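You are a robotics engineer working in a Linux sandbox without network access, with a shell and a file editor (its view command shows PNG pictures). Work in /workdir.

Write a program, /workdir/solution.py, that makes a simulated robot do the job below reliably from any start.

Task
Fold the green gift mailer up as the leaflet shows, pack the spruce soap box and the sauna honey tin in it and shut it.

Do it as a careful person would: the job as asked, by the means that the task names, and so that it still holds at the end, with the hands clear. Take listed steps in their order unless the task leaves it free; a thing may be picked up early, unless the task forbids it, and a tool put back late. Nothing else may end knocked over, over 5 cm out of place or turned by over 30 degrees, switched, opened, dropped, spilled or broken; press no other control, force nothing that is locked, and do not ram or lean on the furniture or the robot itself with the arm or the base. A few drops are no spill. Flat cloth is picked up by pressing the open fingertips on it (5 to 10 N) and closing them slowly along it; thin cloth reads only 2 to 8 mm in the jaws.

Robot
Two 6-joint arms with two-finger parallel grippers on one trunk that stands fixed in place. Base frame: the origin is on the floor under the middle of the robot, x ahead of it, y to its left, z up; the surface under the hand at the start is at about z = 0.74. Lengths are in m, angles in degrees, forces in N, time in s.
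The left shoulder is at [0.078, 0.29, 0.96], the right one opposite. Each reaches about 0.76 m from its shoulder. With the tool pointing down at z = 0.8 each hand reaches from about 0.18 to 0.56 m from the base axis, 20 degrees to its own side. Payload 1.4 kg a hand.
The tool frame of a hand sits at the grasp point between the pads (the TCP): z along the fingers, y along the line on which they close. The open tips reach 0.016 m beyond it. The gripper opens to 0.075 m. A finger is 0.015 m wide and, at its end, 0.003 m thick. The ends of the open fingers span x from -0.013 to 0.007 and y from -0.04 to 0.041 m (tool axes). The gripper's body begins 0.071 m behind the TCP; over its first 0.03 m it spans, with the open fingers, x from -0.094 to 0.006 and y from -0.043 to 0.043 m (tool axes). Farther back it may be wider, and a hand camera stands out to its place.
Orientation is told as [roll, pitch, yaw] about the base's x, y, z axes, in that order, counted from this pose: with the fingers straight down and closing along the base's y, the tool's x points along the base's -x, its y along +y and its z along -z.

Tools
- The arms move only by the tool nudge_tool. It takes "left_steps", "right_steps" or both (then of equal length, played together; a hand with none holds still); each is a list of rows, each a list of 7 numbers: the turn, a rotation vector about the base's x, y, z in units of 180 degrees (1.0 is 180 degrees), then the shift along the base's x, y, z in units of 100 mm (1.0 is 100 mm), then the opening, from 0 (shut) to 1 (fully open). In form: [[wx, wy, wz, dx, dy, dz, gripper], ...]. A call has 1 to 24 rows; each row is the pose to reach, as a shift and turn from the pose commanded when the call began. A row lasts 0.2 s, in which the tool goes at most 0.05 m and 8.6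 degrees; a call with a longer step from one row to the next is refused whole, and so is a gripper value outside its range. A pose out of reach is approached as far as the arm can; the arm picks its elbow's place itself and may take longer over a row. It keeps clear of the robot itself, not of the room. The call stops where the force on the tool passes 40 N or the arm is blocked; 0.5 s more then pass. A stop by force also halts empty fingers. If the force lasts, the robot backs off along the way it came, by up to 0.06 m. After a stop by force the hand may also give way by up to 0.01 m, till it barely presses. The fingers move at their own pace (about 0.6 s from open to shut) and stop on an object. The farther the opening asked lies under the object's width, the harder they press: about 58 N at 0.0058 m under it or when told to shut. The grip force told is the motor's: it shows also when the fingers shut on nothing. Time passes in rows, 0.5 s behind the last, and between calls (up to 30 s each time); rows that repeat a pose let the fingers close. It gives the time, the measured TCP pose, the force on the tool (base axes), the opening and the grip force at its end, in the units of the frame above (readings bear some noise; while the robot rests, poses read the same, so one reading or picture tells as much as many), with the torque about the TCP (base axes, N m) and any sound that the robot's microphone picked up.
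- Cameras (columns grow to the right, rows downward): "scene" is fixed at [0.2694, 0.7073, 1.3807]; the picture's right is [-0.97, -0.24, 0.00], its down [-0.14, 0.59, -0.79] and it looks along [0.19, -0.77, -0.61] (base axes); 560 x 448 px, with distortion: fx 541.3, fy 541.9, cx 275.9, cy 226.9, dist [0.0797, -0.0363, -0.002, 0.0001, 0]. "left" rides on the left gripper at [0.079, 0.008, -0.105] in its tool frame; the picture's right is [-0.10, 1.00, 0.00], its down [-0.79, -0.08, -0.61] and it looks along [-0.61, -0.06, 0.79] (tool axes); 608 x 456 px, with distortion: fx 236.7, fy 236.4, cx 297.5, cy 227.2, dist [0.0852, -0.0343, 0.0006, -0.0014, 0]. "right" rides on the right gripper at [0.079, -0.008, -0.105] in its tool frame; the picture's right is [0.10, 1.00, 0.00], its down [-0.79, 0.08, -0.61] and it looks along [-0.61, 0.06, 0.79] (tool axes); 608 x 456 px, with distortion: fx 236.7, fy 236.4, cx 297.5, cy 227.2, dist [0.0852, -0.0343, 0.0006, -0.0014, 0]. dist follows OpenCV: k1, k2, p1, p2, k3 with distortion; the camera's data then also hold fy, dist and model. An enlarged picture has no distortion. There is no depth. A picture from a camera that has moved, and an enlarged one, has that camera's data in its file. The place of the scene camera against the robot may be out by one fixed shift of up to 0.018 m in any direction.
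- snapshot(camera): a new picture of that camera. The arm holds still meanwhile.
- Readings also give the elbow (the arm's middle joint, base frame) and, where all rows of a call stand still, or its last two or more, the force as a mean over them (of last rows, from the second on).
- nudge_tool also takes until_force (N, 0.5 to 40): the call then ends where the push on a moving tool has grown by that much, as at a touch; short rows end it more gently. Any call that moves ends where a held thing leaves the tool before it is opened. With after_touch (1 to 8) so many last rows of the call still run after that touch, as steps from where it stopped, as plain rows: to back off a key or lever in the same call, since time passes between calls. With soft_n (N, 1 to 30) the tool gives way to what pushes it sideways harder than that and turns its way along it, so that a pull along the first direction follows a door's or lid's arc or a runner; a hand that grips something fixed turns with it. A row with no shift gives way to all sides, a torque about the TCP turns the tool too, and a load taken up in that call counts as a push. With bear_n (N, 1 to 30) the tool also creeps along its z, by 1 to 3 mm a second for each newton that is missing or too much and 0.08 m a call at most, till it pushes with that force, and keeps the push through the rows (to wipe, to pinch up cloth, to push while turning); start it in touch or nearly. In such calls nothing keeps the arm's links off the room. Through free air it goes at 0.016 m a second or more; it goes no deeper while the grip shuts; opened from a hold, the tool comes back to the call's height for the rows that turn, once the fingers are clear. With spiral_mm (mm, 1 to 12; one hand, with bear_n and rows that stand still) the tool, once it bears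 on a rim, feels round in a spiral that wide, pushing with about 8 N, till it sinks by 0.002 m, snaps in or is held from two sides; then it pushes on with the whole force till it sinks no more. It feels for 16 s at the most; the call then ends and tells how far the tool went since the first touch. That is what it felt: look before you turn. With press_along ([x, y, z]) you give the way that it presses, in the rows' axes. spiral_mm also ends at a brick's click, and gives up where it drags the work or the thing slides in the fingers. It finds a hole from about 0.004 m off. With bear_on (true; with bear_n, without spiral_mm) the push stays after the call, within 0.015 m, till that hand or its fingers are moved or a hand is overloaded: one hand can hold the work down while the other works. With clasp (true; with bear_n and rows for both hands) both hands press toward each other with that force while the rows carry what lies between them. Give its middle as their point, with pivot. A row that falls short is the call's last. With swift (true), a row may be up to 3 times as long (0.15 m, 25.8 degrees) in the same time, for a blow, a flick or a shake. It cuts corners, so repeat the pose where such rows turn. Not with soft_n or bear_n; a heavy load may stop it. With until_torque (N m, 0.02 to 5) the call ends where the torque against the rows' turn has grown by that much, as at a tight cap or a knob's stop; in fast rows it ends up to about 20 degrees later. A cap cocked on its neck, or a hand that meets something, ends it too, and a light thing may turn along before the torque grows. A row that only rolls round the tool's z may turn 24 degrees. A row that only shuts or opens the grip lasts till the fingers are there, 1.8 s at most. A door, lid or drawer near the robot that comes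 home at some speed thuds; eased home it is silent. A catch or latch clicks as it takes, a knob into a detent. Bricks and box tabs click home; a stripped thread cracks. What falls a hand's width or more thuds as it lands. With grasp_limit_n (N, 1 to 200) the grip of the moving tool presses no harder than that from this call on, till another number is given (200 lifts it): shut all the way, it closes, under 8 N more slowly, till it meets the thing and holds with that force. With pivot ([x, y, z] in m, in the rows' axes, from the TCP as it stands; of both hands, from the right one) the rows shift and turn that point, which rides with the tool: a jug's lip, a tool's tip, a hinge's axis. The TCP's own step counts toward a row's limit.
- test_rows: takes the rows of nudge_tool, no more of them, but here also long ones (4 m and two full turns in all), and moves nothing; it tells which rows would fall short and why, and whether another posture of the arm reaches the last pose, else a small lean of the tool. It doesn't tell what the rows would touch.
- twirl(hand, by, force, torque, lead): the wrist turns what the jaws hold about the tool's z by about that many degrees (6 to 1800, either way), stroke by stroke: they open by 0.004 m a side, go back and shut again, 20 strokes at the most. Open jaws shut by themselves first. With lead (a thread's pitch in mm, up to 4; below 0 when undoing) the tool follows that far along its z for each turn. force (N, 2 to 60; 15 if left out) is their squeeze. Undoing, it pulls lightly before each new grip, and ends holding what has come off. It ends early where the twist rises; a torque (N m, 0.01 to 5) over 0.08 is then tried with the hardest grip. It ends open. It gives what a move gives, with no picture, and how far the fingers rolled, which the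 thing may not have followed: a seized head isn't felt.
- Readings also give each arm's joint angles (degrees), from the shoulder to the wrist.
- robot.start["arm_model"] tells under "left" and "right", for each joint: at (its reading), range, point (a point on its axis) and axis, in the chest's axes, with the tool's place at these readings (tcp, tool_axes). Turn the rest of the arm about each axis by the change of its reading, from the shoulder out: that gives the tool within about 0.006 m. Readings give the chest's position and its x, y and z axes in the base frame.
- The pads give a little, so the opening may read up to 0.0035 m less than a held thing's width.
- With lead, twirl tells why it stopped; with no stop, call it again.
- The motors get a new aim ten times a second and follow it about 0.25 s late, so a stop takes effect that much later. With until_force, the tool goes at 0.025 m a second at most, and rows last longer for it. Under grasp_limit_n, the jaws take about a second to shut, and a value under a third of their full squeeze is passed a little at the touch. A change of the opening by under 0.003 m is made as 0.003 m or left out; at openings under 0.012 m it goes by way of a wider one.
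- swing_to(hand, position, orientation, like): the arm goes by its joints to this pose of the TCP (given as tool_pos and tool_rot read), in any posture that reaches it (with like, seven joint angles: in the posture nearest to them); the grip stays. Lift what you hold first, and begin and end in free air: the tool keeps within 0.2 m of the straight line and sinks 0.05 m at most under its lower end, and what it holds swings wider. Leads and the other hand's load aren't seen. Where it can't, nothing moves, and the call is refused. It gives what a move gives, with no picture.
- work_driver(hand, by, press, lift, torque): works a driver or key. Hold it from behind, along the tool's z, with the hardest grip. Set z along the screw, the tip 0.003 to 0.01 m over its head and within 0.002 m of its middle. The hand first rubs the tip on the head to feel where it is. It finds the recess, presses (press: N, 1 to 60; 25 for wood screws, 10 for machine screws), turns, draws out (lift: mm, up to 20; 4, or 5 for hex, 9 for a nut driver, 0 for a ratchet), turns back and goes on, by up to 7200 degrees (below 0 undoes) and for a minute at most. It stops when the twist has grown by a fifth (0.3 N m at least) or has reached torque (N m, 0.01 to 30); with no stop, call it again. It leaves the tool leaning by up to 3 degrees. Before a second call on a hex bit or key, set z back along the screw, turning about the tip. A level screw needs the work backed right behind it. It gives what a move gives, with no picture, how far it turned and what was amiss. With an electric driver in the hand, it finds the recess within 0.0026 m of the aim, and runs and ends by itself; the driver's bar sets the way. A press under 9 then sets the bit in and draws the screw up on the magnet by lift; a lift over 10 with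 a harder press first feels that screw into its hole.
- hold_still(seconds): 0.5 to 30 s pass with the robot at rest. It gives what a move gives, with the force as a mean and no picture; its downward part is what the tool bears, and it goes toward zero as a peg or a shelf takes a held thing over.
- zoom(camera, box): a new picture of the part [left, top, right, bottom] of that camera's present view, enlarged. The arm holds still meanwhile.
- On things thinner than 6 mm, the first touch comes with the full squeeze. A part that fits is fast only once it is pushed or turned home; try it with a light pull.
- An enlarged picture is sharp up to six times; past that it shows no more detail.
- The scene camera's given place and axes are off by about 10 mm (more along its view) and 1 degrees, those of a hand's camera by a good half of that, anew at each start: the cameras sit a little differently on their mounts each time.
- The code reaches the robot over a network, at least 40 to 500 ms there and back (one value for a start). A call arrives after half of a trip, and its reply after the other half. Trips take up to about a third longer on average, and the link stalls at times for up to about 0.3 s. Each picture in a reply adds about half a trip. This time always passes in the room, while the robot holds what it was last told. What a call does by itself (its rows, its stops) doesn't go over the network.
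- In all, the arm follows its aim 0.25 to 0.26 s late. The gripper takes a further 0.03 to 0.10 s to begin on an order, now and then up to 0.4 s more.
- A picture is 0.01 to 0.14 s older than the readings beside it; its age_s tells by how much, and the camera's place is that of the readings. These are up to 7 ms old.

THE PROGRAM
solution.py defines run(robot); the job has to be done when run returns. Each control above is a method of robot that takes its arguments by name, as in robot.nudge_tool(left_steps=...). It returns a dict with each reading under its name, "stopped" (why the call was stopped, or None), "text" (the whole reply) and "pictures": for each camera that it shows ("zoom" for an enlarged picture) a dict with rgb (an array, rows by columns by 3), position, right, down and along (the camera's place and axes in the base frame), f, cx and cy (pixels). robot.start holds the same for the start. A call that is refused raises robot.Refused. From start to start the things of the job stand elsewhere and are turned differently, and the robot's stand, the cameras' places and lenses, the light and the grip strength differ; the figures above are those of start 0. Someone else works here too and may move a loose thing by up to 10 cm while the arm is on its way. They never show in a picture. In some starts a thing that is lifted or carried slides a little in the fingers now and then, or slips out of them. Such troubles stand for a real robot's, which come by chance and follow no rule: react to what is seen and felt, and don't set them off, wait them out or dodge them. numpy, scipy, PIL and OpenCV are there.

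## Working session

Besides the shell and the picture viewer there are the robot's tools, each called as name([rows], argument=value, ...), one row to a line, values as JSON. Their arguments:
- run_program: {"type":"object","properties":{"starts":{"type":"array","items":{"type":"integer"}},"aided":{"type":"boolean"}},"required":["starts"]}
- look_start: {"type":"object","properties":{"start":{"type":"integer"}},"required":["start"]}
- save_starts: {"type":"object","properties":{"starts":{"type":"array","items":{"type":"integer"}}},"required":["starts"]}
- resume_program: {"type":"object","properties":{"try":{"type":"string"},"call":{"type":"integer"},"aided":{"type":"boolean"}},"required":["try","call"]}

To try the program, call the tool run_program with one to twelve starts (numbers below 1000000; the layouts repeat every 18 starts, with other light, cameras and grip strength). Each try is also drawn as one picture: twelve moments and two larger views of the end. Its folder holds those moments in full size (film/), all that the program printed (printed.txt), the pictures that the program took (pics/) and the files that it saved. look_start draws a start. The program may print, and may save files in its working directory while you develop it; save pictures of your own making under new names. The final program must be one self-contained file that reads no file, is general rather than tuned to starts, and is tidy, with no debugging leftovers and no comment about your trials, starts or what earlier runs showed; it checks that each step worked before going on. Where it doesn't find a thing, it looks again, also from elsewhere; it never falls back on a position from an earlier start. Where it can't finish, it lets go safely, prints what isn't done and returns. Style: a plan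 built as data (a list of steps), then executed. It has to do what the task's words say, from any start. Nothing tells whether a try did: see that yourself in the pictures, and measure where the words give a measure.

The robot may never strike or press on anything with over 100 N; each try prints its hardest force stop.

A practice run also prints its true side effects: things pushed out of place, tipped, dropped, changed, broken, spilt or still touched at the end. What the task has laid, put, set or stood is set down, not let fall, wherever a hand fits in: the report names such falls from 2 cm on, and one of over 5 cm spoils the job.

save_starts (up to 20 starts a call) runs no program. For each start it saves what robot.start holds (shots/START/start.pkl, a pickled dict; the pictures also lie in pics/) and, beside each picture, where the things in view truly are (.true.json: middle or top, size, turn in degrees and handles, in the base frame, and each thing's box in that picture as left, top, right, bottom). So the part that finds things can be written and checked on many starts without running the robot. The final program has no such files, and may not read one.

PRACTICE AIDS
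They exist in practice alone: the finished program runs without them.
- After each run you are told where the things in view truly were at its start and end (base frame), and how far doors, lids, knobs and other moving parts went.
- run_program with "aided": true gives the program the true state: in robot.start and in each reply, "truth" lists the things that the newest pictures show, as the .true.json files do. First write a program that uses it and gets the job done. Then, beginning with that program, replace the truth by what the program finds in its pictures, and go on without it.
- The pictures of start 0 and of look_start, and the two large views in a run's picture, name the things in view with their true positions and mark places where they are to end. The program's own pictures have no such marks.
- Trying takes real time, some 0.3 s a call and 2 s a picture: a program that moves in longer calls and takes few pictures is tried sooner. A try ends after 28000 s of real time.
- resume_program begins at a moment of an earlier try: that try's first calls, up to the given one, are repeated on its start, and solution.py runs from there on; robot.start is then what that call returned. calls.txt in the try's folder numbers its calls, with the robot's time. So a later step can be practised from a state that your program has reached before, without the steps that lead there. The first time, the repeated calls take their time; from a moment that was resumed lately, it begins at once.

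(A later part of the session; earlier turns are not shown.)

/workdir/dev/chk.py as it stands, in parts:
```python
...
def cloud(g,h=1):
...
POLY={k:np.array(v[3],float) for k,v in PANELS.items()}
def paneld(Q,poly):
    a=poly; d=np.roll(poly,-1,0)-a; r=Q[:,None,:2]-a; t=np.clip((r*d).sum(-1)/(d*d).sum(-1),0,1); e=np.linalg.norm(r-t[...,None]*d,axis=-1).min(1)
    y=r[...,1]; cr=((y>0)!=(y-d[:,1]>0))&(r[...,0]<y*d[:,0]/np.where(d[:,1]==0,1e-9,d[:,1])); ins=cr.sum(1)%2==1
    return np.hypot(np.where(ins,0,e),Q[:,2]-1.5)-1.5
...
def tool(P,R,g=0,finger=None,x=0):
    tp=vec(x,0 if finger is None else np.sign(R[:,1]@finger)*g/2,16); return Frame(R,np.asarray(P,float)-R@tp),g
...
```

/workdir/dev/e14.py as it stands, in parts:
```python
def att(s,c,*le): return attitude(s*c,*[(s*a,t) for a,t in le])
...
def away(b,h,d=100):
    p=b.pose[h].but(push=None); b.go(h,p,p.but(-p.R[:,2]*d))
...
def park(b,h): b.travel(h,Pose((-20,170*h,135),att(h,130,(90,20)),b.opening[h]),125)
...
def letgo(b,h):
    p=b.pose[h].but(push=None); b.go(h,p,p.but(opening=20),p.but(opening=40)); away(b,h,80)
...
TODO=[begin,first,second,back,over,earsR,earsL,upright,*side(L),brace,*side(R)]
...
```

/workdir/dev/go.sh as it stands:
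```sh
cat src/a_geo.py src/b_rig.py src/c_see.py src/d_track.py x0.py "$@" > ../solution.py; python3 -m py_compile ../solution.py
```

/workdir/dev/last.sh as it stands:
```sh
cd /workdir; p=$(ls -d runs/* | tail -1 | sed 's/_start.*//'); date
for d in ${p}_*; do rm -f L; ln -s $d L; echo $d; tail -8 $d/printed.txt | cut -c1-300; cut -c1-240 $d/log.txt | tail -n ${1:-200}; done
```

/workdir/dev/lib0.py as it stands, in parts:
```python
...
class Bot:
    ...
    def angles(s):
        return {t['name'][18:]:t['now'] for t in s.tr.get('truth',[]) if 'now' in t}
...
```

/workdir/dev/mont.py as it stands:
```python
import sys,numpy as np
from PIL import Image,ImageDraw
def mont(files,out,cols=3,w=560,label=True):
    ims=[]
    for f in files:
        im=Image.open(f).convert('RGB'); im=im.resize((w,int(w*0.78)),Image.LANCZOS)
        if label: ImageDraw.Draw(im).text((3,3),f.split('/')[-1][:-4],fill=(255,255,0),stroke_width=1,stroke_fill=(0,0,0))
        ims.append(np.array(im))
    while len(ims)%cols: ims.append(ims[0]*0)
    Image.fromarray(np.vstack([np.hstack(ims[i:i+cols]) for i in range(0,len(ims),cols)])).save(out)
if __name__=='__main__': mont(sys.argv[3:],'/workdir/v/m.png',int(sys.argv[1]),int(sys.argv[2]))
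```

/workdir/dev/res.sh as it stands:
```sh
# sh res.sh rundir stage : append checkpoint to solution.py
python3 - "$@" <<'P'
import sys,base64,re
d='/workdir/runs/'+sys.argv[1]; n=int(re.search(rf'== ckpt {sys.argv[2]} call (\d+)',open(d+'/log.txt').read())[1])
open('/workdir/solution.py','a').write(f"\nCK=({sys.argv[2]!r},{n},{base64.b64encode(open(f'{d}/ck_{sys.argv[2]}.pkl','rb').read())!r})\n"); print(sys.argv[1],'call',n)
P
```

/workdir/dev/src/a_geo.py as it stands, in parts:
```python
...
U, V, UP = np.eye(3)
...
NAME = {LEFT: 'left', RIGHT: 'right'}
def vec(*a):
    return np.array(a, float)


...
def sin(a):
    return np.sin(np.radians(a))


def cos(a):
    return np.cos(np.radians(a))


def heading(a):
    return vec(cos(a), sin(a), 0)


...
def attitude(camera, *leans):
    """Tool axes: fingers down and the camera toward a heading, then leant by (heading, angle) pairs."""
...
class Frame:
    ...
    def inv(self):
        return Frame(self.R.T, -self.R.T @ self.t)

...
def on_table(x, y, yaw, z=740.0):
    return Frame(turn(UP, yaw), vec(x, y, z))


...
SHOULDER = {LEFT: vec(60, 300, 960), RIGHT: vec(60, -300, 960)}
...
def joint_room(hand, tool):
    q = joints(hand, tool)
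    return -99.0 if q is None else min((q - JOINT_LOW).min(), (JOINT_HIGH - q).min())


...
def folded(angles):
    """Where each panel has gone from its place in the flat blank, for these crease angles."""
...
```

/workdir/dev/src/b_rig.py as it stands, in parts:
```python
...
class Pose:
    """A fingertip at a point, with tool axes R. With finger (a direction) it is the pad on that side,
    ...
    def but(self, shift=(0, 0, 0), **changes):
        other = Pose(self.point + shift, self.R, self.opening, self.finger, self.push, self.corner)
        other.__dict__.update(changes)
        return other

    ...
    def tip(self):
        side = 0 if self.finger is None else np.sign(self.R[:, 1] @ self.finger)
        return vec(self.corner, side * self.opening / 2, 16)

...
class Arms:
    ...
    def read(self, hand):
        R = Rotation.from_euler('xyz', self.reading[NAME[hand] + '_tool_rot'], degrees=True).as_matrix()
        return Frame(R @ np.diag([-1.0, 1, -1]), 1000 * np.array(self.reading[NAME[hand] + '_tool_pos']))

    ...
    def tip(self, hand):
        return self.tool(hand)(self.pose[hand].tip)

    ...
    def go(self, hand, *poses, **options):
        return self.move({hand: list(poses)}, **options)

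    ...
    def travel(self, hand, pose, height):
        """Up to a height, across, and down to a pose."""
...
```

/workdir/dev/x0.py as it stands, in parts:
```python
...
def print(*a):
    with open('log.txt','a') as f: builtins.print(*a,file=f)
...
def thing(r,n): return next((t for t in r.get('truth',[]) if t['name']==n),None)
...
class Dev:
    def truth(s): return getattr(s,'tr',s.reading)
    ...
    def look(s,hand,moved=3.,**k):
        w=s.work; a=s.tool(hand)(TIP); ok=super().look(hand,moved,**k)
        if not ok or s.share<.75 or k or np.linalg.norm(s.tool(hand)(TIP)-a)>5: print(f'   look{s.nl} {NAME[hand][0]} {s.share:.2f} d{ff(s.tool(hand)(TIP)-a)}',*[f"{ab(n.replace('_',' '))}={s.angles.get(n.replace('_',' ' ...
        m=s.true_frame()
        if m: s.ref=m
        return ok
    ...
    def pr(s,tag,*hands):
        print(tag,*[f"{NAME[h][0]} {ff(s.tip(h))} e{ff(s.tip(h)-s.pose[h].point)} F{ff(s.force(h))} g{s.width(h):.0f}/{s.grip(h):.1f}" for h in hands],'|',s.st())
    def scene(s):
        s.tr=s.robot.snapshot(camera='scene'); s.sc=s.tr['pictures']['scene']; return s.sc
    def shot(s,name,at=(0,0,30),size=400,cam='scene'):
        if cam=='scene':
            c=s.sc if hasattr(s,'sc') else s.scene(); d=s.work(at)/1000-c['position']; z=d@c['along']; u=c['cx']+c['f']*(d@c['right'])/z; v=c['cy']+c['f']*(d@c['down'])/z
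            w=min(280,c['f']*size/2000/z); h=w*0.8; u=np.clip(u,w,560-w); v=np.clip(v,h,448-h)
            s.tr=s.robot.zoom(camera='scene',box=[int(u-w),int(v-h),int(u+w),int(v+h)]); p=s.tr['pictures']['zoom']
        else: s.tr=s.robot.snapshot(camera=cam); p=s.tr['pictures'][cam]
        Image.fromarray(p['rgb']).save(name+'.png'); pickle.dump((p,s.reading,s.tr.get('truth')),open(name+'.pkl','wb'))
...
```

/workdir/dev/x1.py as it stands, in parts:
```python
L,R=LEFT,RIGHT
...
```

```bash
cd /workdir; ls runs | tail -5; ls runs/061_start13; tail -30 runs/061_start13/log.txt | cut -c1-220; python3 -c "
import json
for c in ('scene',):
    for t in json.load(open(f'shots/13/pics/000_{c}.true.json')) if isinstance(json.load(open(f'shots/13/pics/000_{c}.true.json')),list) else json.load(open(f'shots/13/pics/000_{c}.true.json')).items(): print(str(t)[:300])
" | head -20; python3 dev/mont.py 3 600 shots/13/pics/000_scene.png shots/13/pics/000_left.png shots/13/pics/000_right.png shots/2/pics/000_scene.png shots/4/pics/000_scene.png shots/12/pics/000_scene.png
```

```text
057_start13
058_start13
059_start13
060_start13
061_start13
calls.txt
ck_homeR.pkl
ck_seatR.pkl
film
film.png
log.txt
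printed.txt
solution.py
a r -18,-79,22 e-3,-2,-2 F1,1,1 g27/0.8 | B=88 F=90 li=86 lo=90 lt=93 rfe=89 ro=89 rt=98
shut r -18,-88,26 e-3,-3,-4 F4,2,-13 g8/57.5 | B=88 F=91 li=86 lo=90 lt=93 rfe=90 ro=90 rt=72 M0,0,2 y0 t1
ease r -19,-88,26 e-4,-3,-4 F4,0,-11 g9/14.8 | B=88 F=91 li=86 lo=90 lt=93 rfe=90 ro=90 rt=72 M0,-1,2 y0 t1
f5 30 r -20,-88,24 e-5,-3,-6 F-0,-1,1 g9/14.2 | B=88 F=91 li=86 lo=90 lt=93 rfe=90 ro=90 rt=72 M0,-1,2 y0 t1
f10 29 r -20,-88,23 e-5,-3,-6 F-3,-3,9 g9/14.9 | B=88 F=90 li=86 lo=90 lt=93 rfe=90 ro=90 rt=72
   SOUND [('heard', 'click, click'), 'heard: click, click']
f12 26 r -20,-89,21 e-5,-4,-5 F-2,-1,17 g9/12.6 | B=88 F=90 li=86 lo=90 lt=93 rfe=90 ro=90 rt=80
f12 22 r -19,-88,17 e-4,-3,-5 F-3,-2,18 g9/13.6 | B=88 F=90 li=86 lo=90 lt=93 rfe=90 ro=90 rt=80
f12 18 r -19,-88,14 e-4,-3,-4 F-3,-2,18 g9/13.7 | B=88 F=90 li=86 lo=90 lt=93 rfe=90 ro=90 rt=80
open r -15,-85,13 e0,-0,-1 F0,0,-2 g30/0.0 | B=89 F=90 li=86 lo=90 lt=93 rfe=90 ro=90 rt=80
== ckpt seatR call 213 t=266.5
free r -41,-82,76 e7,3,1 F2,1,0 g30/0.1 | B=89 F=90 li=86 lo=90 lt=93 rfe=90 ro=90 rt=80
f3 r -13,-87,63 e-1,-2,-2 F-1,1,7 g0/45.9 | B=89 F=90 li=86 lo=90 lt=93 rfe=90 ro=90 rt=80
f7 r -14,-86,62 e-2,-1,-3 F-4,-1,13 g0/45.8 | B=89 F=90 li=86 lo=90 lt=93 rfe=90 ro=90 rt=82
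free r -35,-89,118 e7,3,1 F1,-1,-2 g0/45.8 | B=89 F=90 li=86 lo=90 lt=93 rfe=90 ro=90 rt=82
== ckpt homeR call 219 t=272.5
('time_s', 0.0)
('things', [{'name': 'green gift mailer', 'centre': [0.351, -0.133, 0.741], 'size': [0.176, 0.108, 0.003], 'yaw': -106.0, 'tilt': 0, 'foot_top_z': [0.74, 0.743], 'box': [239, 298, 306, 376]}, {'name': 'spruce soap box', 'centre': [0.27, 0.183, 0.753], 'size': [0.08, 0.05, 0.019], 'yaw': -91.0, 'tilt
```

View /workdir/v/m.png

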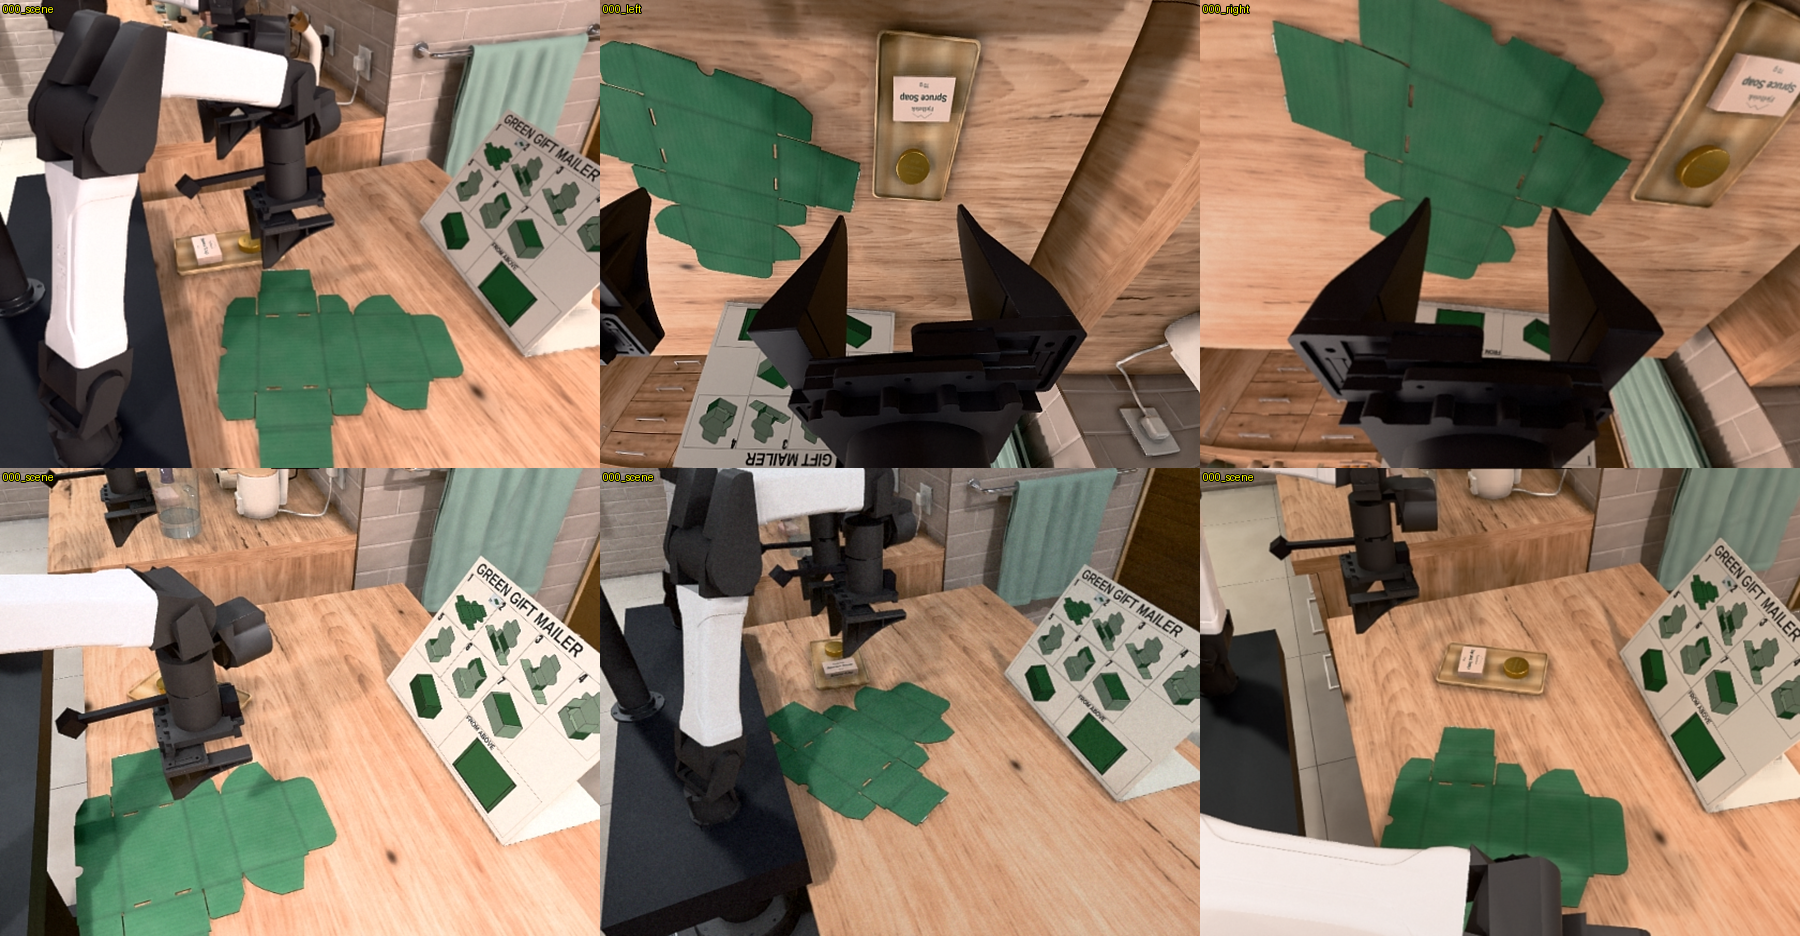

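```bash
cd /workdir; ls runs/061_start13/film; python3 dev/mont.py 2 700 $(ls runs/061_start13/film/* | tail -2); python3 -c "
import json
d=json.load(open('shots/13/pics/000_left.true.json'))
for t in d['things']: print(str(t)[:260])
print([k for k in d])"
```

```text
00_255s.png
01_255s.png
02_255s.png
03_269s.png
04_269s.png
05_269s.png
06_269s.png
07_269s.png
08_269s.png
09_273s.png
10_273s.png
11_273s.png
{'name': 'green gift mailer', 'centre': [0.351, -0.133, 0.741], 'size': [0.176, 0.108, 0.003], 'yaw': -106.0, 'tilt': 0, 'foot_top_z': [0.74, 0.743], 'box': [43, 92, 182, 193]}
{'name': 'spruce soap box', 'centre': [0.27, 0.183, 0.753], 'size': [0.08, 0.05, 0.019], 'yaw': -91.0, 'tilt': 0, 'foot_top_z': [0.744, 0.763], 'box': [297, 73, 361, 119]}
{'name': 'green gift mailer inside', 'top': [0.355, -0.134, 0.743], 'size': [0.132, 0.081], 'yaw': -106.0}
{'name': 'sauna honey tin', 'centre': [0.363, 0.175, 0.753], 'size': [0.054, 0.054, 0.018], 'yaw': -101.0, 'tilt': 0, 'foot_top_z': [0.744, 0.762], 'box': [300, 145, 334, 180]}
{'name': 'green gift mailer front wall', 'centre': [0.27, -0.11, 0.741], 'moves': 'turns', 'axis': [0.27, 0.96, 0.0], 'pivot': [0.299, -0.118, 0.741], 'now': 0.0, 'shut_open': [90.0, 0.0], 'box': [30, 42, 180, 132]}
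{'name': 'green gift mailer left front ear', 'centre': [0.3, -0.006, 0.741], 'handles': [[0.309, 0.011, 0.741]], 'moves': 'turns', 'axis': [0.96, -0.27, 0.0], 'pivot': [0.292, -0.028, 0.741], 'now': -0.0, 'shut_open': [90.0, 0.0], 'box': [177, 89, 216, 139]}
{'name': 'green gift mailer left outer wall', 'centre': [0.383, -0.018, 0.741], 'moves': 'turns', 'axis': [0.96, -0.27, 0.0], 'pivot': [0.375, -0.048, 0.741], 'now': -0.0, 'shut_open': [90.0, 0.0], 'box': [181, 132, 225, 202]}
{'name': 'green gift mailer back wall', 'centre': [0.432, -0.156, 0.741], 'moves': 'turns', 'axis': [-0.27, -0.96, 0.0], 'pivot': [0.403, -0.147, 0.741], 'now': -0.0, 'shut_open': [90.0, 0.0], 'box': [67, 167, 181, 220]}
{'name': 'green gift mailer right front ear', 'centre': [0.241, -0.215, 0.741], 'handles': [[0.24, -0.234, 0.741]], 'moves': 'turns', 'axis': [-0.96, 0.27, 0.0], 'pivot': [0.246, -0.191, 0.741], 'now': -0.0, 'shut_open': [90.0, 0.0], 'box': [-9, 38, 46, 93]}
{'name': 'green gift mailer right outer wall', 'centre': [0.318, -0.247, 0.741], 'moves': 'turns', 'axis': [-0.96, 0.27, 0.0], 'pivot': [0.327, -0.218, 0.741], 'now': -0.0, 'shut_open': [90.0, 0.0], 'box': [-11, 77, 64, 166]}
{'name': 'green gift mailer left wall top', 'centre': [0.392, 0.014, 0.741], 'moves': 'turns', 'axis': [0.96, -0.27, 0.0], 'pivot': [0.391, 0.011, 0.741], 'now': 0.0, 'shut_open': [90.0, 0.0], 'box': [217, 146, 228, 201]}
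{'name': 'green gift mailer left back ear', 'centre': [0.46, -0.051, 0.741], 'handles': [[0.461, -0.032, 0.741]], 'moves': 'turns', 'axis': [0.96, -0.27, 0.0], 'pivot': [0.456, -0.074, 0.741], 'now': 0.0, 'shut_open': [90.0, 0.0], 'box': [180, 194, 210, 221]}
{'name': 'small order tray', 'centre': [0.315, 0.179, 0.745], 'size': [0.13, 0.22, 0.011], 'yaw': -95.0, 'tilt': 0, 'foot_top_z': [0.74, 0.751], 'box': [275, 27, 386, 198]}
{'name': 'green gift mailer right wall top', 'centre': [0.309, -0.28, 0.741], 'moves': 'turns', 'axis': [-0.96, 0.27, 0.0], 'pivot': [0.31, -0.277, 0.741], 'now': 0.0, 'shut_open': [90.0, 0.0], 'box': [-14, 80, 20, 154]}
{'name': 'green gift mailer right back ear', 'centre': [0.401, -0.26, 0.741], 'handles': [[0.393, -0.276, 0.741]], 'moves': 'turns', 'axis': [-0.96, 0.27, 0.0], 'pivot': [0.41, -0.238, 0.741], 'now': 0.0, 'shut_open': [90.0, 0.0], 'box': [32, 160, 76, 197]}
{'name': 'green gift mailer left inner wall', 'centre': [0.401, 0.046, 0.741], 'handles': [[0.407, 0.068, 0.741]], 'moves': 'turns', 'axis': [0.96, -0.27, 0.0], 'pivot': [0.393, 0.017, 0.741], 'now': 0.0, 'shut_open': [90.0, 0.0], 'box': [221, 147, 264, 207]}
['time_s', 'things']
```

View /workdir/v/m.png

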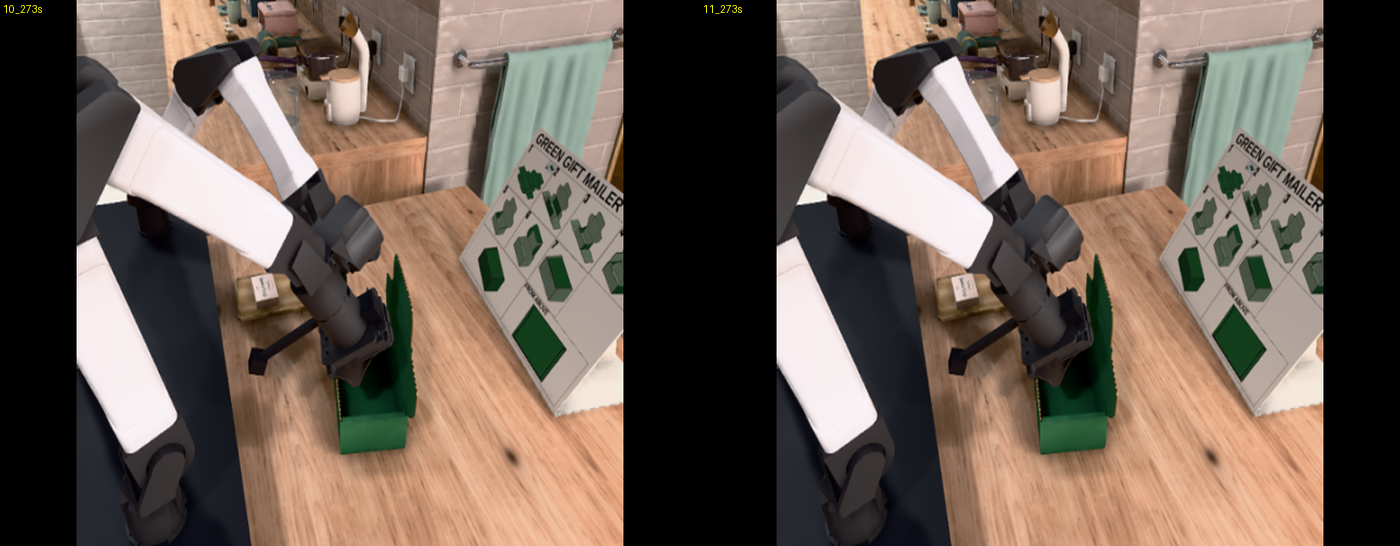

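```bash
cd /workdir/dev; cat > e15.py <<'E'
def item(b,name):
    t=thing(b.truth(),name); return b.work.inv(np.array(t['centre'])*1000),t['yaw']-b.work.yaw
def pk(b,soap):
    h=L; name='spruce soap box' if soap else 'sauna honey tin'; W=50 if soap else 54; lean=28 if soap else 20
    if 'dry' in b.reading: c,yaw=b.work.inv((270,183,753) if soap else (363,175,753)),-91-b.work.yaw
    else: b.scene(); c,yaw=item(b,name)
    base=b.work.inv(SHOULDER[h])-c; tb=np.degrees(np.arctan2(base[1],base[0]))
    hd=tb+(yaw-tb+90)%180-90 if soap else tb+(yaw-tb+90)%180-90
    A=attitude(hd,(hd,lean)); off=10*soap; p=Pose(c*(1,1,0)+heading(hd)*off+UP*11,A,72)
    b.travel(h,p.but(UP*45),110); b.shot('pk%d'%soap,cam='left'); b.go(h,p,step=15); b.pr('at',h)
    b.go(h,p.but(opening=0),p.but(opening=0),grasp_limit_n=14); b.pr('grip',h); p=p.but(opening=0)
    hd2=180 if soap else 135; q=Pose(vec(6,-29,10)+heading(hd2)*off if soap else (4,35,10),attitude(hd2,(hd2,lean)),0)
    b.go(h,p.but(UP*85),q.but(UP*85),carrying=True); b.pr('over',h); b.shot('ov%d'%soap,cam='left')
    b.go(h,q.but(UP*25),q.but(UP*8),q.but(-UP),step=15,carrying=True); b.pr('down',h)
    b.go(h,q.but(opening=W+8),q.but(opening=W+8),grasp_limit_n=200); b.pr('rel',h); b.go(h,q.but(UP*30,opening=W+8),q.but(UP*100+heading(hd2)*30,opening=W+8))
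    if 'dry' not in b.reading: b.look(h,3); b.scene(); print(name,*item(b,name))
def pack(b):
    b.strict=1; b.touch=('front',); b.angles.update({'back':90,'front':90}); letgo(b,L); b.travel(R,Pose((0,-200,135),att(R,130,(90,20)),0),125); b.look(L,3); pk(b,1); pk(b,0)
def wing(b,s):
    n=NAME[s]+' wing'; b.touch=(n,'front'); z=104
    def P(E,r=38,off=3):
        k=np.interp(E,(0,170),(0,1)); A=att(s,200+20*k,(180,15+20*k),(90,52-10*k))
        return Pose(vec(54-r*sin(E),s*(77.5+r*cos(E)),z)+off*vec(cos(E),s*sin(E),0),A,0)
    p=P(0).but((20,0,0))
    b.travel(s,p.but(s*V*70),130); b.look(s,2,lid=3); b.scene(); b.go(s,p); b.pr('at',s)
    b.expect={**b.angles,n:170}
    for Es in ((0,15,30),(50,70,90),(110,130,145),(155,165,172)): b.go(s,*[P(E).but(push=2.*vec(-cos(E),-s*sin(E),0)) for E in Es]); b.pr(f'E{Es[-1]}',s)
    b.expect={**b.angles,n:100}; q=P(65,38,8); b.go(s,*[P(E,38,6) for E in(150,120,90)],q,q.but(-q.R[:,2]*70)); b.pr('out',s); b.angles[n]=84; del b.expect
def grab2(b,h,f=12,v=32):
    b.touch=('front',); A=att(h,90,(90,42)); p=Pose((-55,v*h,35),A,40)
    b.travel(h,p.but(-A[:,2]*60),95); b.look(h,3); b.scene(); b.go(h,p); b.go(h,*[p.but(opening=g) for g in(25,10,0,0)]); b.pr('grab',h)
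    p=p.but(opening=0); z=b.tip(h)[2]; p.point[2]=z; b.go(h,p.but(push=-f*UP)); b.pr('press',h)
def wingR(b): grab2(b,L); wing(b,R)
def wingL(b): letgo(b,L); park(b,L); grab2(b,R); wing(b,L); b.shot('a1')
TODO+=[pack,wingR,wingL]
E
sh go.sh x1.py e14.py e15.py; python3 dry.py 351 -133 -16 | grep -E '^(pack|wing|time)'
```

```text
pack pack:903>letgo:834 cL:front=-0 cL:left inner=6
pack letgo:834>away:759 cL:left inner=6
pack pack:903>pk:898 cL:tuck=-0
pack pack:903>pk:899 cL:tuck=0 cL:lid=-1
pack pack:903>pk:900 cL:lid=-1 cL:tuck=3 cL:left inner=-1 cL:right wing=6 cL:right inner=0
wingR wingR:918>grab2:916 cL:front=-0 cL:tuck=1
wingR wingR:918>grab2:917 cL:front=-0
wingR wingR:918>wing:910 cL:front=-0
wingR wingR:918>wing:912 cL:front=-0 cR:lid=-1
wingR wingR:918>wing:913 cL:front=-0 cR:right wing=-1
wingL wingL:919>letgo:834 cL:front=-0 cL:left inner=10
wingL letgo:834>away:759 cL:left inner=10
wingL wingL:919>grab2:916 cR:front=-0 cR:right wing=8 cR:right inner=9
wingL wingL:919>grab2:917 cR:front=-0
wingL wingL:919>wing:910 cR:front=-0
wingL wingL:919>wing:912 cL:lid=-1 cR:front=-0
wingL wingL:919>wing:913 cL:left wing=-1 cR:front=-0
time 318
```

```bash
cd /workdir/dev; cat > s10.py <<'E'
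exec(open('chk.py').read())
ang={'front':90,'back':90}
for n in('left','right'): ang.update({n+' outer':90,n+' top':90,n+' inner':90,n+' front ear':90,n+' back ear':90})
fr=folded(ang)
def d(P,A,g):
    T,g=tool(P,A,g); Pt=cloud(g); Pm=T(Pt); return ' '.join(f'{k}={v:.0f}' for k,F in fr.items() if (v:=paneld(F.inv(Pm),POLY[k]).min())<14 and k!='base' and 'ear' not in k and 'outer' not in k)
for lean in (28,32,36,40):
  for off in (10,15): print('soap',lean,off,[d((6-off,-28,z),attitude(180,(180,lean)),50) for z in(10,95)],joint_room(1,on_table(397,-138,-13)@tool((6-off,-28,10),attitude(180,(180,lean)))[0]))
for hd in (100,120,135,150):
  for lean in (10,20,30): print('tin',hd,lean,[d((0,33,z),attitude(hd,(hd,lean)),54) for z in(10,95)])
for hd in (180,200,220):
  for lean in (25,35): print('tin',hd,lean,[d((0,33,z),attitude(hd,(hd,lean)),54) for z in(10,95)])
E
python3 s10.py
```

```text
soap 28 10 ['front=12 lid=6 right wing=6 right top=6 right inner=6', 'tuck=6'] 25.77034647380117
soap 28 15 ['front=8 lid=11 right wing=11 right top=6 right inner=6', 'tuck=11'] 28.03955327445118
soap 32 10 ['front=7 lid=14 right wing=14 right top=4 right inner=4', 'tuck=14'] 33.73094829278305
soap 32 15 ['front=4 right top=4 right inner=5', ''] 35.58425487498563
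soap 36 10 ['front=2 right top=2 right inner=3', ''] 40.35283831306863
soap 36 15 ['front=2 right top=5 right inner=6', ''] 41.9467778095228
soap 40 10 ['front=-0 right top=5 right inner=5', ''] 46.07126359114467
soap 40 15 ['front=-0 right top=5 right inner=5', ''] 47.48319664897353
tin 100 10 ['front=6 back=6 lid=-1', 'lid=-1 tuck=-1']
tin 100 20 ['front=2 back=8 lid=-1 left wing=7 left top=12 left inner=12', 'lid=2 tuck=-1 left wing=8']
tin 100 30 ['front=-1 back=10 lid=-1 left wing=7 left top=4 left inner=3', 'lid=5 tuck=-1 left wing=8']
tin 120 10 ['front=6 back=-1 lid=-1 left top=9 left inner=9', 'lid=-1 tuck=-1']
tin 120 20 ['front=1 back=4 lid=-1 left top=0 left inner=0', 'lid=-1 tuck=-1']
tin 120 30 ['front=-1 back=10 lid=-1 left top=2 left inner=-0', 'lid=4 tuck=-1']
tin 135 10 ['front=9 back=-1 lid=-1 tuck=12 left top=4 left inner=4', 'lid=-1 tuck=1']
tin 135 20 ['front=1 back=5 lid=-1 left top=-0 left inner=-1', 'lid=-1 tuck=0']
tin 135 30 ['front=-1 back=13 lid=-1 left top=1 left inner=-1', 'lid=6 tuck=-1']
tin 150 10 ['back=2 lid=-1 tuck=9 left wing=13 left top=3 left inner=1', 'lid=1 tuck=-1']
tin 150 20 ['front=7 back=10 lid=-1 left wing=12 left top=-0 left inner=0', 'lid=2 tuck=-1']
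tin 150 30 ['front=-0 lid=-1 left wing=12 left top=1 left inner=-1', 'lid=12 tuck=-1']
tin 180 25 ['lid=1 left wing=1 left top=-0 left inner=-1', 'tuck=1']
tin 180 35 ['front=6 left top=-1 left inner=-1', '']
tin 200 25 ['front=6 lid=-1 left wing=9 left top=3 left inner=3', 'lid=11 tuck=-1']
tin 200 35 ['front=-1 lid=-0 left top=8 left inner=8', 'tuck=-0']
tin 220 25 ['front=-0 back=11 lid=-0 left top=4 left inner=4', 'lid=3 tuck=-0']
tin 220 35 ['front=-1 lid=-1 left top=10 left inner=10', 'lid=13 tuck=-1']
```

```bash
cd /workdir/dev; python3 - <<'E'
exec(open('s10.py').read().split('for lean in (28')[0])
for v in (33,36):
  print('soap',[d((6-12,-v,z),attitude(180,(180,29),(90,9)),g) for z,g in((12,50),(12,58),(95,50))])
  print('tin',[d((-5,v,z),attitude(180,(180,29),(270,9)),g) for z,g in((12,54),(12,62),(95,54))],joint_room(1,on_table(397,-138,-13)@tool((-5,v,10),attitude(180,(180,29),(270,9)))[0]))
E
python3 - <<'E'
s=open('/workdir/dev/e15.py').read()
s=s.replace("lean=28 if soap else 20","lean=29").replace("off=10*soap","off=12 if soap else 2")
s=s.replace("hd2=180 if soap else 135; q=Pose(vec(6,-29,10)+heading(hd2)*off if soap else (4,35,10),attitude(hd2,(hd2,lean)),0)","hd2=180; q=Pose((-6,-35,14) if soap else (-5,35,14),attitude(180,(180,lean),(90 if soap else 270,9)),0)")
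open('/workdir/dev/e15.py','w').write(s)
E
sh go.sh x1.py e14.py e15.py; python3 dry.py 351 -133 -16 | grep -E '^(pack|time)'; sh res.sh 061_start13 homeR
```

```text
soap ['front=6 lid=10 right top=11 right inner=11', 'front=6 lid=10 right wing=12 right top=8 right inner=8', 'tuck=10']
tin ['front=7 lid=9 left wing=13 left top=9 left inner=9', 'front=7 lid=9 left wing=11 left top=6 left inner=6', 'tuck=9'] 38.58231155397305
soap ['front=6 lid=10 right wing=13 right top=8 right inner=8', 'front=6 lid=10 right wing=11 right top=5 right inner=5', 'tuck=10']
tin ['front=7 lid=9 left wing=11 left top=7 left inner=7', 'front=7 lid=9 left wing=9 left top=3 left inner=3', 'tuck=9'] 39.717578658157706
pack pack:903>letgo:834 cL:front=-0 cL:left inner=6
pack letgo:834>away:759 cL:left inner=6
pack pack:903>pk:898 cL:tuck=9
pack pack:903>pk:899 cL:tuck=9 cL:lid=8
pack pack:903>pk:900 cL:lid=8 cL:left inner=4 cL:right inner=5
time 320
061_start13 call 219
```

resume_program(try="061_start13", call=219, aided=true)

```text
start 13: the program ran to its end; ended at 358 s after 64 calls; force stops 0; side effects: gift box front is still touched; picture: runs/062_start13/film.png
truly, at the start (base frame, m): green gift mailer middle [0.351, -0.133, 0.741], turned -106.0 degrees; spruce soap box middle [0.27, 0.183, 0.753], turned -91.0 degrees; green gift mailer inside top [0.355, -0.134, 0.743], turned -106.0 degrees; sauna honey tin middle [0.363, 0.175, 0.753], turned -101.0 degrees; green gift mailer front wall middle [0.27, -0.11, 0.741], turned to 0.0 degrees (shut 90.0, open 0.0); green gift mailer left front ear middle [0.3, -0.006, 0.741], turned to -0.0 degrees (shut 90.0, open 0.0); green gift mailer left outer wall middle [0.383, -0.018, 0.741], turned to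 -0.0 degrees (shut 90.0, open 0.0); green gift mailer back wall middle [0.432, -0.156, 0.741], turned to -0.0 degrees (shut 90.0, open 0.0); green gift mailer right front ear middle [0.241, -0.215, 0.741], turned to -0.0 degrees (shut 90.0, open 0.0); green gift mailer right outer wall middle [0.318, -0.247, 0.741], turned to -0.0 degrees (shut 90.0, open 0.0); green gift mailer left wall top middle [0.392, 0.014, 0.741], turned to 0.0 degrees (shut 90.0, open 0.0); green gift mailer left back ear middle [0.46, -0.051, 0.741], turned to 0.0 degrees (shut 90.0, open 0.0); small order tray middle [0.315, 0.179, 0.745], turned -95.0 degrees; green gift mailer right wall top middle [0.309, -0.28, 0.741], turned to 0.0 degrees (shut 90.0, open 0.0); green gift mailer right back ear middle [0.401, -0.26, 0.741], turned to 0.0 degrees (shut 90.0, open 0.0); green gift mailer left inner wall middle [0.401, 0.046, 0.741], turned to 0.0 degrees (shut 90.0, open 0.0)
truly, at the end (base frame, m): green gift mailer middle [0.396, -0.137, 0.741], turned -103.0 degrees; spruce soap box middle [0.391, -0.176, 0.752], turned -12.0 degrees; green gift mailer inside top [0.4, -0.138, 0.743], turned -103.0 degrees; sauna honey tin middle [0.398, -0.104, 0.752], turned -10.0 degrees; green gift mailer front wall middle [0.344, -0.125, 0.772], turned to 90.7 degrees (shut 90.0, open 0.0); green gift mailer right inner wall middle [0.378, -0.216, 0.773], turned to 97.2 degrees (shut 90.0, open 0.0); green gift mailer right wall top middle [0.377, -0.22, 0.803], turned to 82.1 degrees (shut 90.0, open 0.0); green gift mailer right outer wall middle [0.376, -0.223, 0.772], turned to 89.6 degrees (shut 90.0, open 0.0); green gift mailer right back ear middle [0.407, -0.227, 0.771], turned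 to 89.5 degrees (shut 90.0, open 0.0); green gift mailer left lid wing middle [0.447, -0.068, 0.856], turned to 85.9 degrees (shut 90.0, open 0.0); green gift mailer back wall middle [0.449, -0.149, 0.772], turned to 89.2 degrees (shut 90.0, open 0.0); green gift mailer right lid wing middle [0.412, -0.222, 0.856], turned to 84.5 degrees (shut 90.0, open 0.0); green gift mailer left wall top middle [0.415, -0.054, 0.802], turned to 92.8 degrees (shut 90.0, open 0.0); green gift mailer left inner wall middle [0.414, -0.058, 0.772], turned to 86.6 degrees (shut 90.0, open 0.0); green gift mailer lid middle [0.451, -0.15, 0.855], turned to -1.4 degrees (shut 90.0, open 0.0); green gift mailer left outer wall middle [0.416, -0.051, 0.772], turned to 89.6 degrees (shut 90.0, open 0.0)
truly, parts that move: green gift mailer front wall turns from 90 (shut) to 0 (open) degrees: 0 at the start, 0 to 91.3 on the way, 90.7 at the end; green gift mailer left front ear turns from 90 (shut) to 0 (open) degrees: -0 at the start, -0 to 89.5 on the way, 89.5 at the end; green gift mailer left outer wall turns from 90 (shut) to 0 (open) degrees: -0 at the start, -0 to 89.6 on the way, 89.6 at the end; green gift mailer back wall turns from 90 (shut) to 0 (open) degrees: -0 at the start, -0 to 91.3 on the way, 89.2 at the end; green gift mailer right front ear turns from 90 (shut) to 0 (open) degrees: -0 at the start, -0 to 90 on the way, 89.5 at the end; green gift mailer right outer wall turns from 90 (shut) to 0 (open) degrees: -0 at the start, -0 to 90.4 on the way, 89.6 at the end; green gift mailer left wall top turns from 90 (shut) to 0 (open) degrees: 0 at the start, 0 to 92.8 on the way, 92.8 at the end; green gift mailer left back ear turns from 90 (shut) to 0 (open) degrees: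 0 at the start, 0 to 89.5 on the way, 89.5 at the end
```

```bash
sh /workdir/dev/last.sh
```

```text
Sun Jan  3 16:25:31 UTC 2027
runs/062_start13
   look24 l 0.88 d1,8,1 | B=89 F=90 li=86 lo=90 lt=93 rbe=90 rfe=90 ri=97 ro=90 rt=82
at l -194,300,11 e-4,1,0 F0,0,1 g72/0.1 | B=89 F=90 li=86 lo=90 lt=93 rfe=90 ri=97 ro=90 rt=82
grip l -192,299,11 e-2,1,-0 F-0,1,1 g50/9.0 | B=89 F=90 li=86 lo=90 lt=93 rfe=90 ri=97 ro=90 rt=82
over l -6,-40,101 e-0,-5,2 F-2,4,-0 g50/8.7 | B=89 F=90 li=86 lo=90 lt=93 rfe=90 ri=97 ro=90 rt=82
down l -8,-34,14 e-2,1,1 F-3,2,3 g50/8.7 | B=89 F=90 lbe=90 li=86 lo=90 lt=93 rfe=90 ri=97 ro=90 rt=82
rel l -7,-35,13 e-1,-0,-1 F1,-1,0 g58/0.1 | B=89 F=90 lbe=90 li=86 lo=90 lt=93 rfe=90 ri=97 ro=90 rt=82
spruce soap box [ -1.4 -44.6  12. ] -0.15868947088337926
at l -103,295,11 e-2,-0,0 F-0,-0,2 g72/0.0 | B=89 F=90 li=86 lo=90 lt=93 rfe=90 ri=97 ro=90 rt=82
grip l -101,295,9 e-0,-0,-2 F3,-0,0 g52/8.9 | B=89 F=90 li=86 lo=90 lt=93 rfe=90 ri=97 ro=90 rt=82
over l -1,27,99 e4,-8,0 F-3,4,-1 g52/9.5 | B=89 F=90 lbe=90 li=86 lo=90 lt=93 rfe=90 ri=97 rt=82
down l -7,34,13 e-2,-1,-0 F0,1,1 g52/9.6 | B=89 F=90 lbe=90 li=86 lo=90 lt=93 rfe=90 ri=97 ro=90 rt=82
rel l -6,33,12 e-1,-2,-2 F2,-4,2 g63/0.1 | B=89 F=90 lbe=90 li=86 lo=90 lt=93 rfe=90 ri=97 ro=90 rt=82
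sauna honey tin [-9.3 26.4 12. ] 1.6405744986078332
== ckpt pack call 249 t=312.1
grab l -54,31,37 e1,-1,2 F-1,1,1 g2/60.0 | B=89 F=90 lbe=90 li=86 lo=90 lt=93 rfe=90 ri=97 ro=90 rt=82
press l -57,33,32 e-2,1,-5 F-1,2,24 g2/60.2 | B=89 F=89 lbe=90 li=86 lo=90 lt=93 rfe=90 ri=97 ro=90 rt=82
   look28 r 0.73 d3,3,2 L=1 | B=89 F=89 lbe=90 li=86 lo=90 lt=93 rfe=90 ri=97 ro=90 rt=82
at r 68,-116,104 e-9,-1,-0 F2,-1,-1 g0/45.5 | B=90 F=89 lbe=90 li=86 lo=90 lt=93 rbe=90 rfe=90 ri=97 ro=90 rt=82
E30 r 35,-112,105 e-3,0,1 F4,-3,-1 g0/45.8 | B=91 F=91 lbe=90 li=86 lo=90 lt=93 rbe=90 rfe=90 ri=97 ro=90 rt=82 rw=23 M0,0,3 y0 t2
E90 r 7,-77,105 e-9,3,1 F2,-3,-2 g0/46.1 | F=89 lbe=90 li=86 lo=90 lt=93 rbe=90 rfe=90 ri=97 ro=90 rt=82 rw=96
E145 r 25,-47,103 e-5,1,-1 F-2,-2,2 g0/45.4 | F=89 lbe=90 li=86 lo=90 lt=93 L=-3 rbe=90 rfe=90 ri=97 ro=90 rt=82 rw=137
E172 r 44,-41,103 e-2,-1,-1 F-2,-1,1 g0/46.4 | B=88 F=89 lbe=90 li=86 lo=90 lt=93 L=-4 rbe=90 ri=97 ro=90 rt=82 rw=167
out r -0,-150,147 e4,-1,-0 F-0,0,-2 g0/45.5 | B=89 F=89 lbe=90 li=86 lo=90 lt=93 rfe=90 ri=97 ro=90 rt=82 rw=85
== ckpt wingR call 264 t=332.1
grab r -57,-32,35 e-2,0,-0 F-1,-1,1 g2/60.2 | B=89 F=90 lfe=90 li=86 lt=93 rbe=90 rfe=90 ri=97 ro=90 rt=82 rw=84 M-2,-0,1 y-1 t0
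press r -59,-33,32 e-4,-1,-3 F-1,-2,25 g2/60.1 | B=89 F=90 lfe=90 li=86 lt=93 rbe=90 rfe=90 ri=97 ro=90 rt=82 rw=84 M-2,-0,0 y-1 t0
   look30 l 0.85 d4,-3,3 L=-1 | B=89 F=91 lfe=90 li=87 lt=93 rbe=90 ri=97 ro=90 rt=82 rw=84 M-2,-0,0 y-1 t0
at l 75,115,100 e-2,-0,-4 F5,-0,-2 g0/46.0 | B=89 F=91 lbe=90 li=87 lo=90 lt=93 rbe=90 ri=97 ro=90 rt=82 rw=84
E30 l 34,110,103 e-4,-1,-1 F6,1,-1 g0/46.2 | F=91 lbe=90 lfe=90 li=87 lo=90 lt=93 lw=31 rbe=90 ri=97 ro=90 rt=82 rw=84
E90 l 10,78,102 e-6,-2,-2 F4,0,-2 g0/46.0 | F=91 lbe=90 lfe=90 li=87 lo=90 lt=93 lw=95 rbe=90 ri=97 ro=90 rt=82
E145 l 30,48,104 e-0,-0,0 F-4,2,2 g0/46.1 | F=91 lbe=90 lfe=90 li=87 lo=90 lt=93 lw=140 L=-3 rbe=90 ri=97 ro=90 rt=82
E172 l 47,42,104 e1,1,0 F-4,2,1 g0/45.7 | B=88 F=91 lbe=90 li=87 lt=93 lw=169 L=-4 rbe=90 ri=97 ro=90 rt=82
out l -2,148,147 e2,-1,0 F2,1,-2 g0/46.2 | B=89 F=91 lfe=90 li=87 lt=93 lw=86 rbe=90 ri=97 ro=90 rt=82 rw=84
== ckpt wingL call 283 t=357.7
```

```bash
cd /workdir/dev; cat > e16.py <<'E'
def shut0(b):
    b.strict=1; b.touch=('left top','left inner','left outer','front','tuck'); b.angles.update({'left wing':85,'right wing':85})
    A=att(L,110,(90,38)); p=Pose((-15,87,64+2),A,0); b.travel(L,p.but(-A[:,2]*40),130); b.look(L,2,lid=3); b.scene(); b.go(L,p,p.but(push=-10*UP),step=10); b.pr('brace',L)
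    letgo(b,R)
def shut1(b):
    def P(u,z,lu=22,push=None): return Pose((u,20,z),att(R,90,(90,40),(180,lu)),0,push=push)
    def D(Ld,s,o=4): return P(54-(104.3+s)*sin(Ld)+o*cos(Ld),62.2+(104.3+s)*cos(Ld)+o*sin(Ld),np.clip(Ld-8,-8,22))
    b.expect={**b.angles,'lid':0}
    b.travel(R,D(0,38,22).but((0,-110,10)),200); b.go(R,D(0,38,22)); b.pr('behind',R)
    for Ls in ((0,10,25,40),(55,65,75),(82,88,92)):
        b.expect={**b.angles,'lid':Ls[-1]}; b.go(R,*[D(a,np.interp(a,(0,90),(38,30))) for a in Ls]); b.scene(); b.pr(f'L{Ls[-1]}',R,L)
    b.shot('a1')
    for u,z,f in ((-78,52,(1,-4)),(-68,48,(3,-3)),(-62,54,(4,0)),(-57,69,(4,1)),(-52,81,(4,1)),(-47,91,(4,1)),(-40,90,(4,0)),(-44,75,(3,-2)),(-46,68,(2,-3))):
        b.go(R,P(u,z,22,vec(f[0],0,f[1])),step=8); b.scene(); b.pr(f'{u},{z}',R)
    b.shot('a2')
def shut2(b):
    def P(u,z,lu=22,push=None): return Pose((u,20,z),att(R,90,(90,40),(180,lu)),0,push=push)
    b.go(R,P(-62,75),P(-66,100),P(-55,125),P(-30,125,5)); b.scene(); b.pr('free',R); b.shot('a3')
    for z,f in((95,1),(80,2),(70,3),(66,4),(66,8)): b.go(R,P(-33,z,5,-f*UP),step=10); b.scene(); b.pr(f'z{z}',R)
    away(b,R,80); away(b,L,80); b.scene(); b.pr('end',R); b.shot('a4')
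TODO+=[shut0,shut1,shut2]
E
sh go.sh x1.py e14.py e15.py e16.py; python3 dry.py 351 -133 -16 | grep -E '^(shut|time)'; sh res.sh 062_start13 wingL
```

```text
shut0 shut0:923 cR:front=-0 cL:left wing=-1
shut0 shut0:924>letgo:834 cL:left wing=-1 cR:front=-0 cR:right inner=7
shut0 letgo:834>away:759 cL:left wing=-1 cR:right top=7 cR:right inner=8
shut1 shut1:929 cL:left wing=-1
shut1 shut1:931 cL:lid=7 cR:tuck=3 cL:left wing=-1
shut1 shut1:934 cL:lid=7 cR:lid=1 cR:tuck=5
shut2 shut2:938 cL:lid=7
shut2 shut2:939 cL:lid=7 cR:lid=-1 hh=7
shut2 shut2:940>away:759 cL:lid=7 cR:lid=-1 hh=12
time 356
062_start13 call 283
```

```bash
cd /workdir/dev; sed -i 's/A=att(L,110,(90,38)); p=Pose((-15,87,64+2),A,0)/A=att(L,180,(180,8),(90,32)); p=Pose((-15,86,65),A,0)/' e16.py; sed -i "s/b.go(R,P(-62,75)/b.expect.update(lid=85,tuck=90); b.go(R,P(-62,75)/" e16.py; sh go.sh x1.py e14.py e15.py e16.py; python3 dry.py 351 -133 -16 | grep -E '^(shut|time)'; sh res.sh 062_start13 wingL
```

```text
shut0 shut0:923 cR:front=-0 cL:left front ear=7
shut0 shut0:924>letgo:834 cL:left front ear=7 cR:front=-0 cR:right inner=7
shut0 letgo:834>away:759 cL:left front ear=7 cR:right top=7 cR:right inner=8
shut1 shut1:929 cL:left front ear=7
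shut1 shut1:931 cL:left wing=-0 cR:tuck=3
shut1 shut1:934 cL:left wing=5 cR:lid=1 cR:tuck=5
shut2 shut2:938 cL:left wing=3 cR:lid=7
shut2 shut2:939 cL:left wing=3 cR:lid=-1
shut2 shut2:940>away:759 cL:left wing=3 cR:lid=-1
time 354
062_start13 call 283
```

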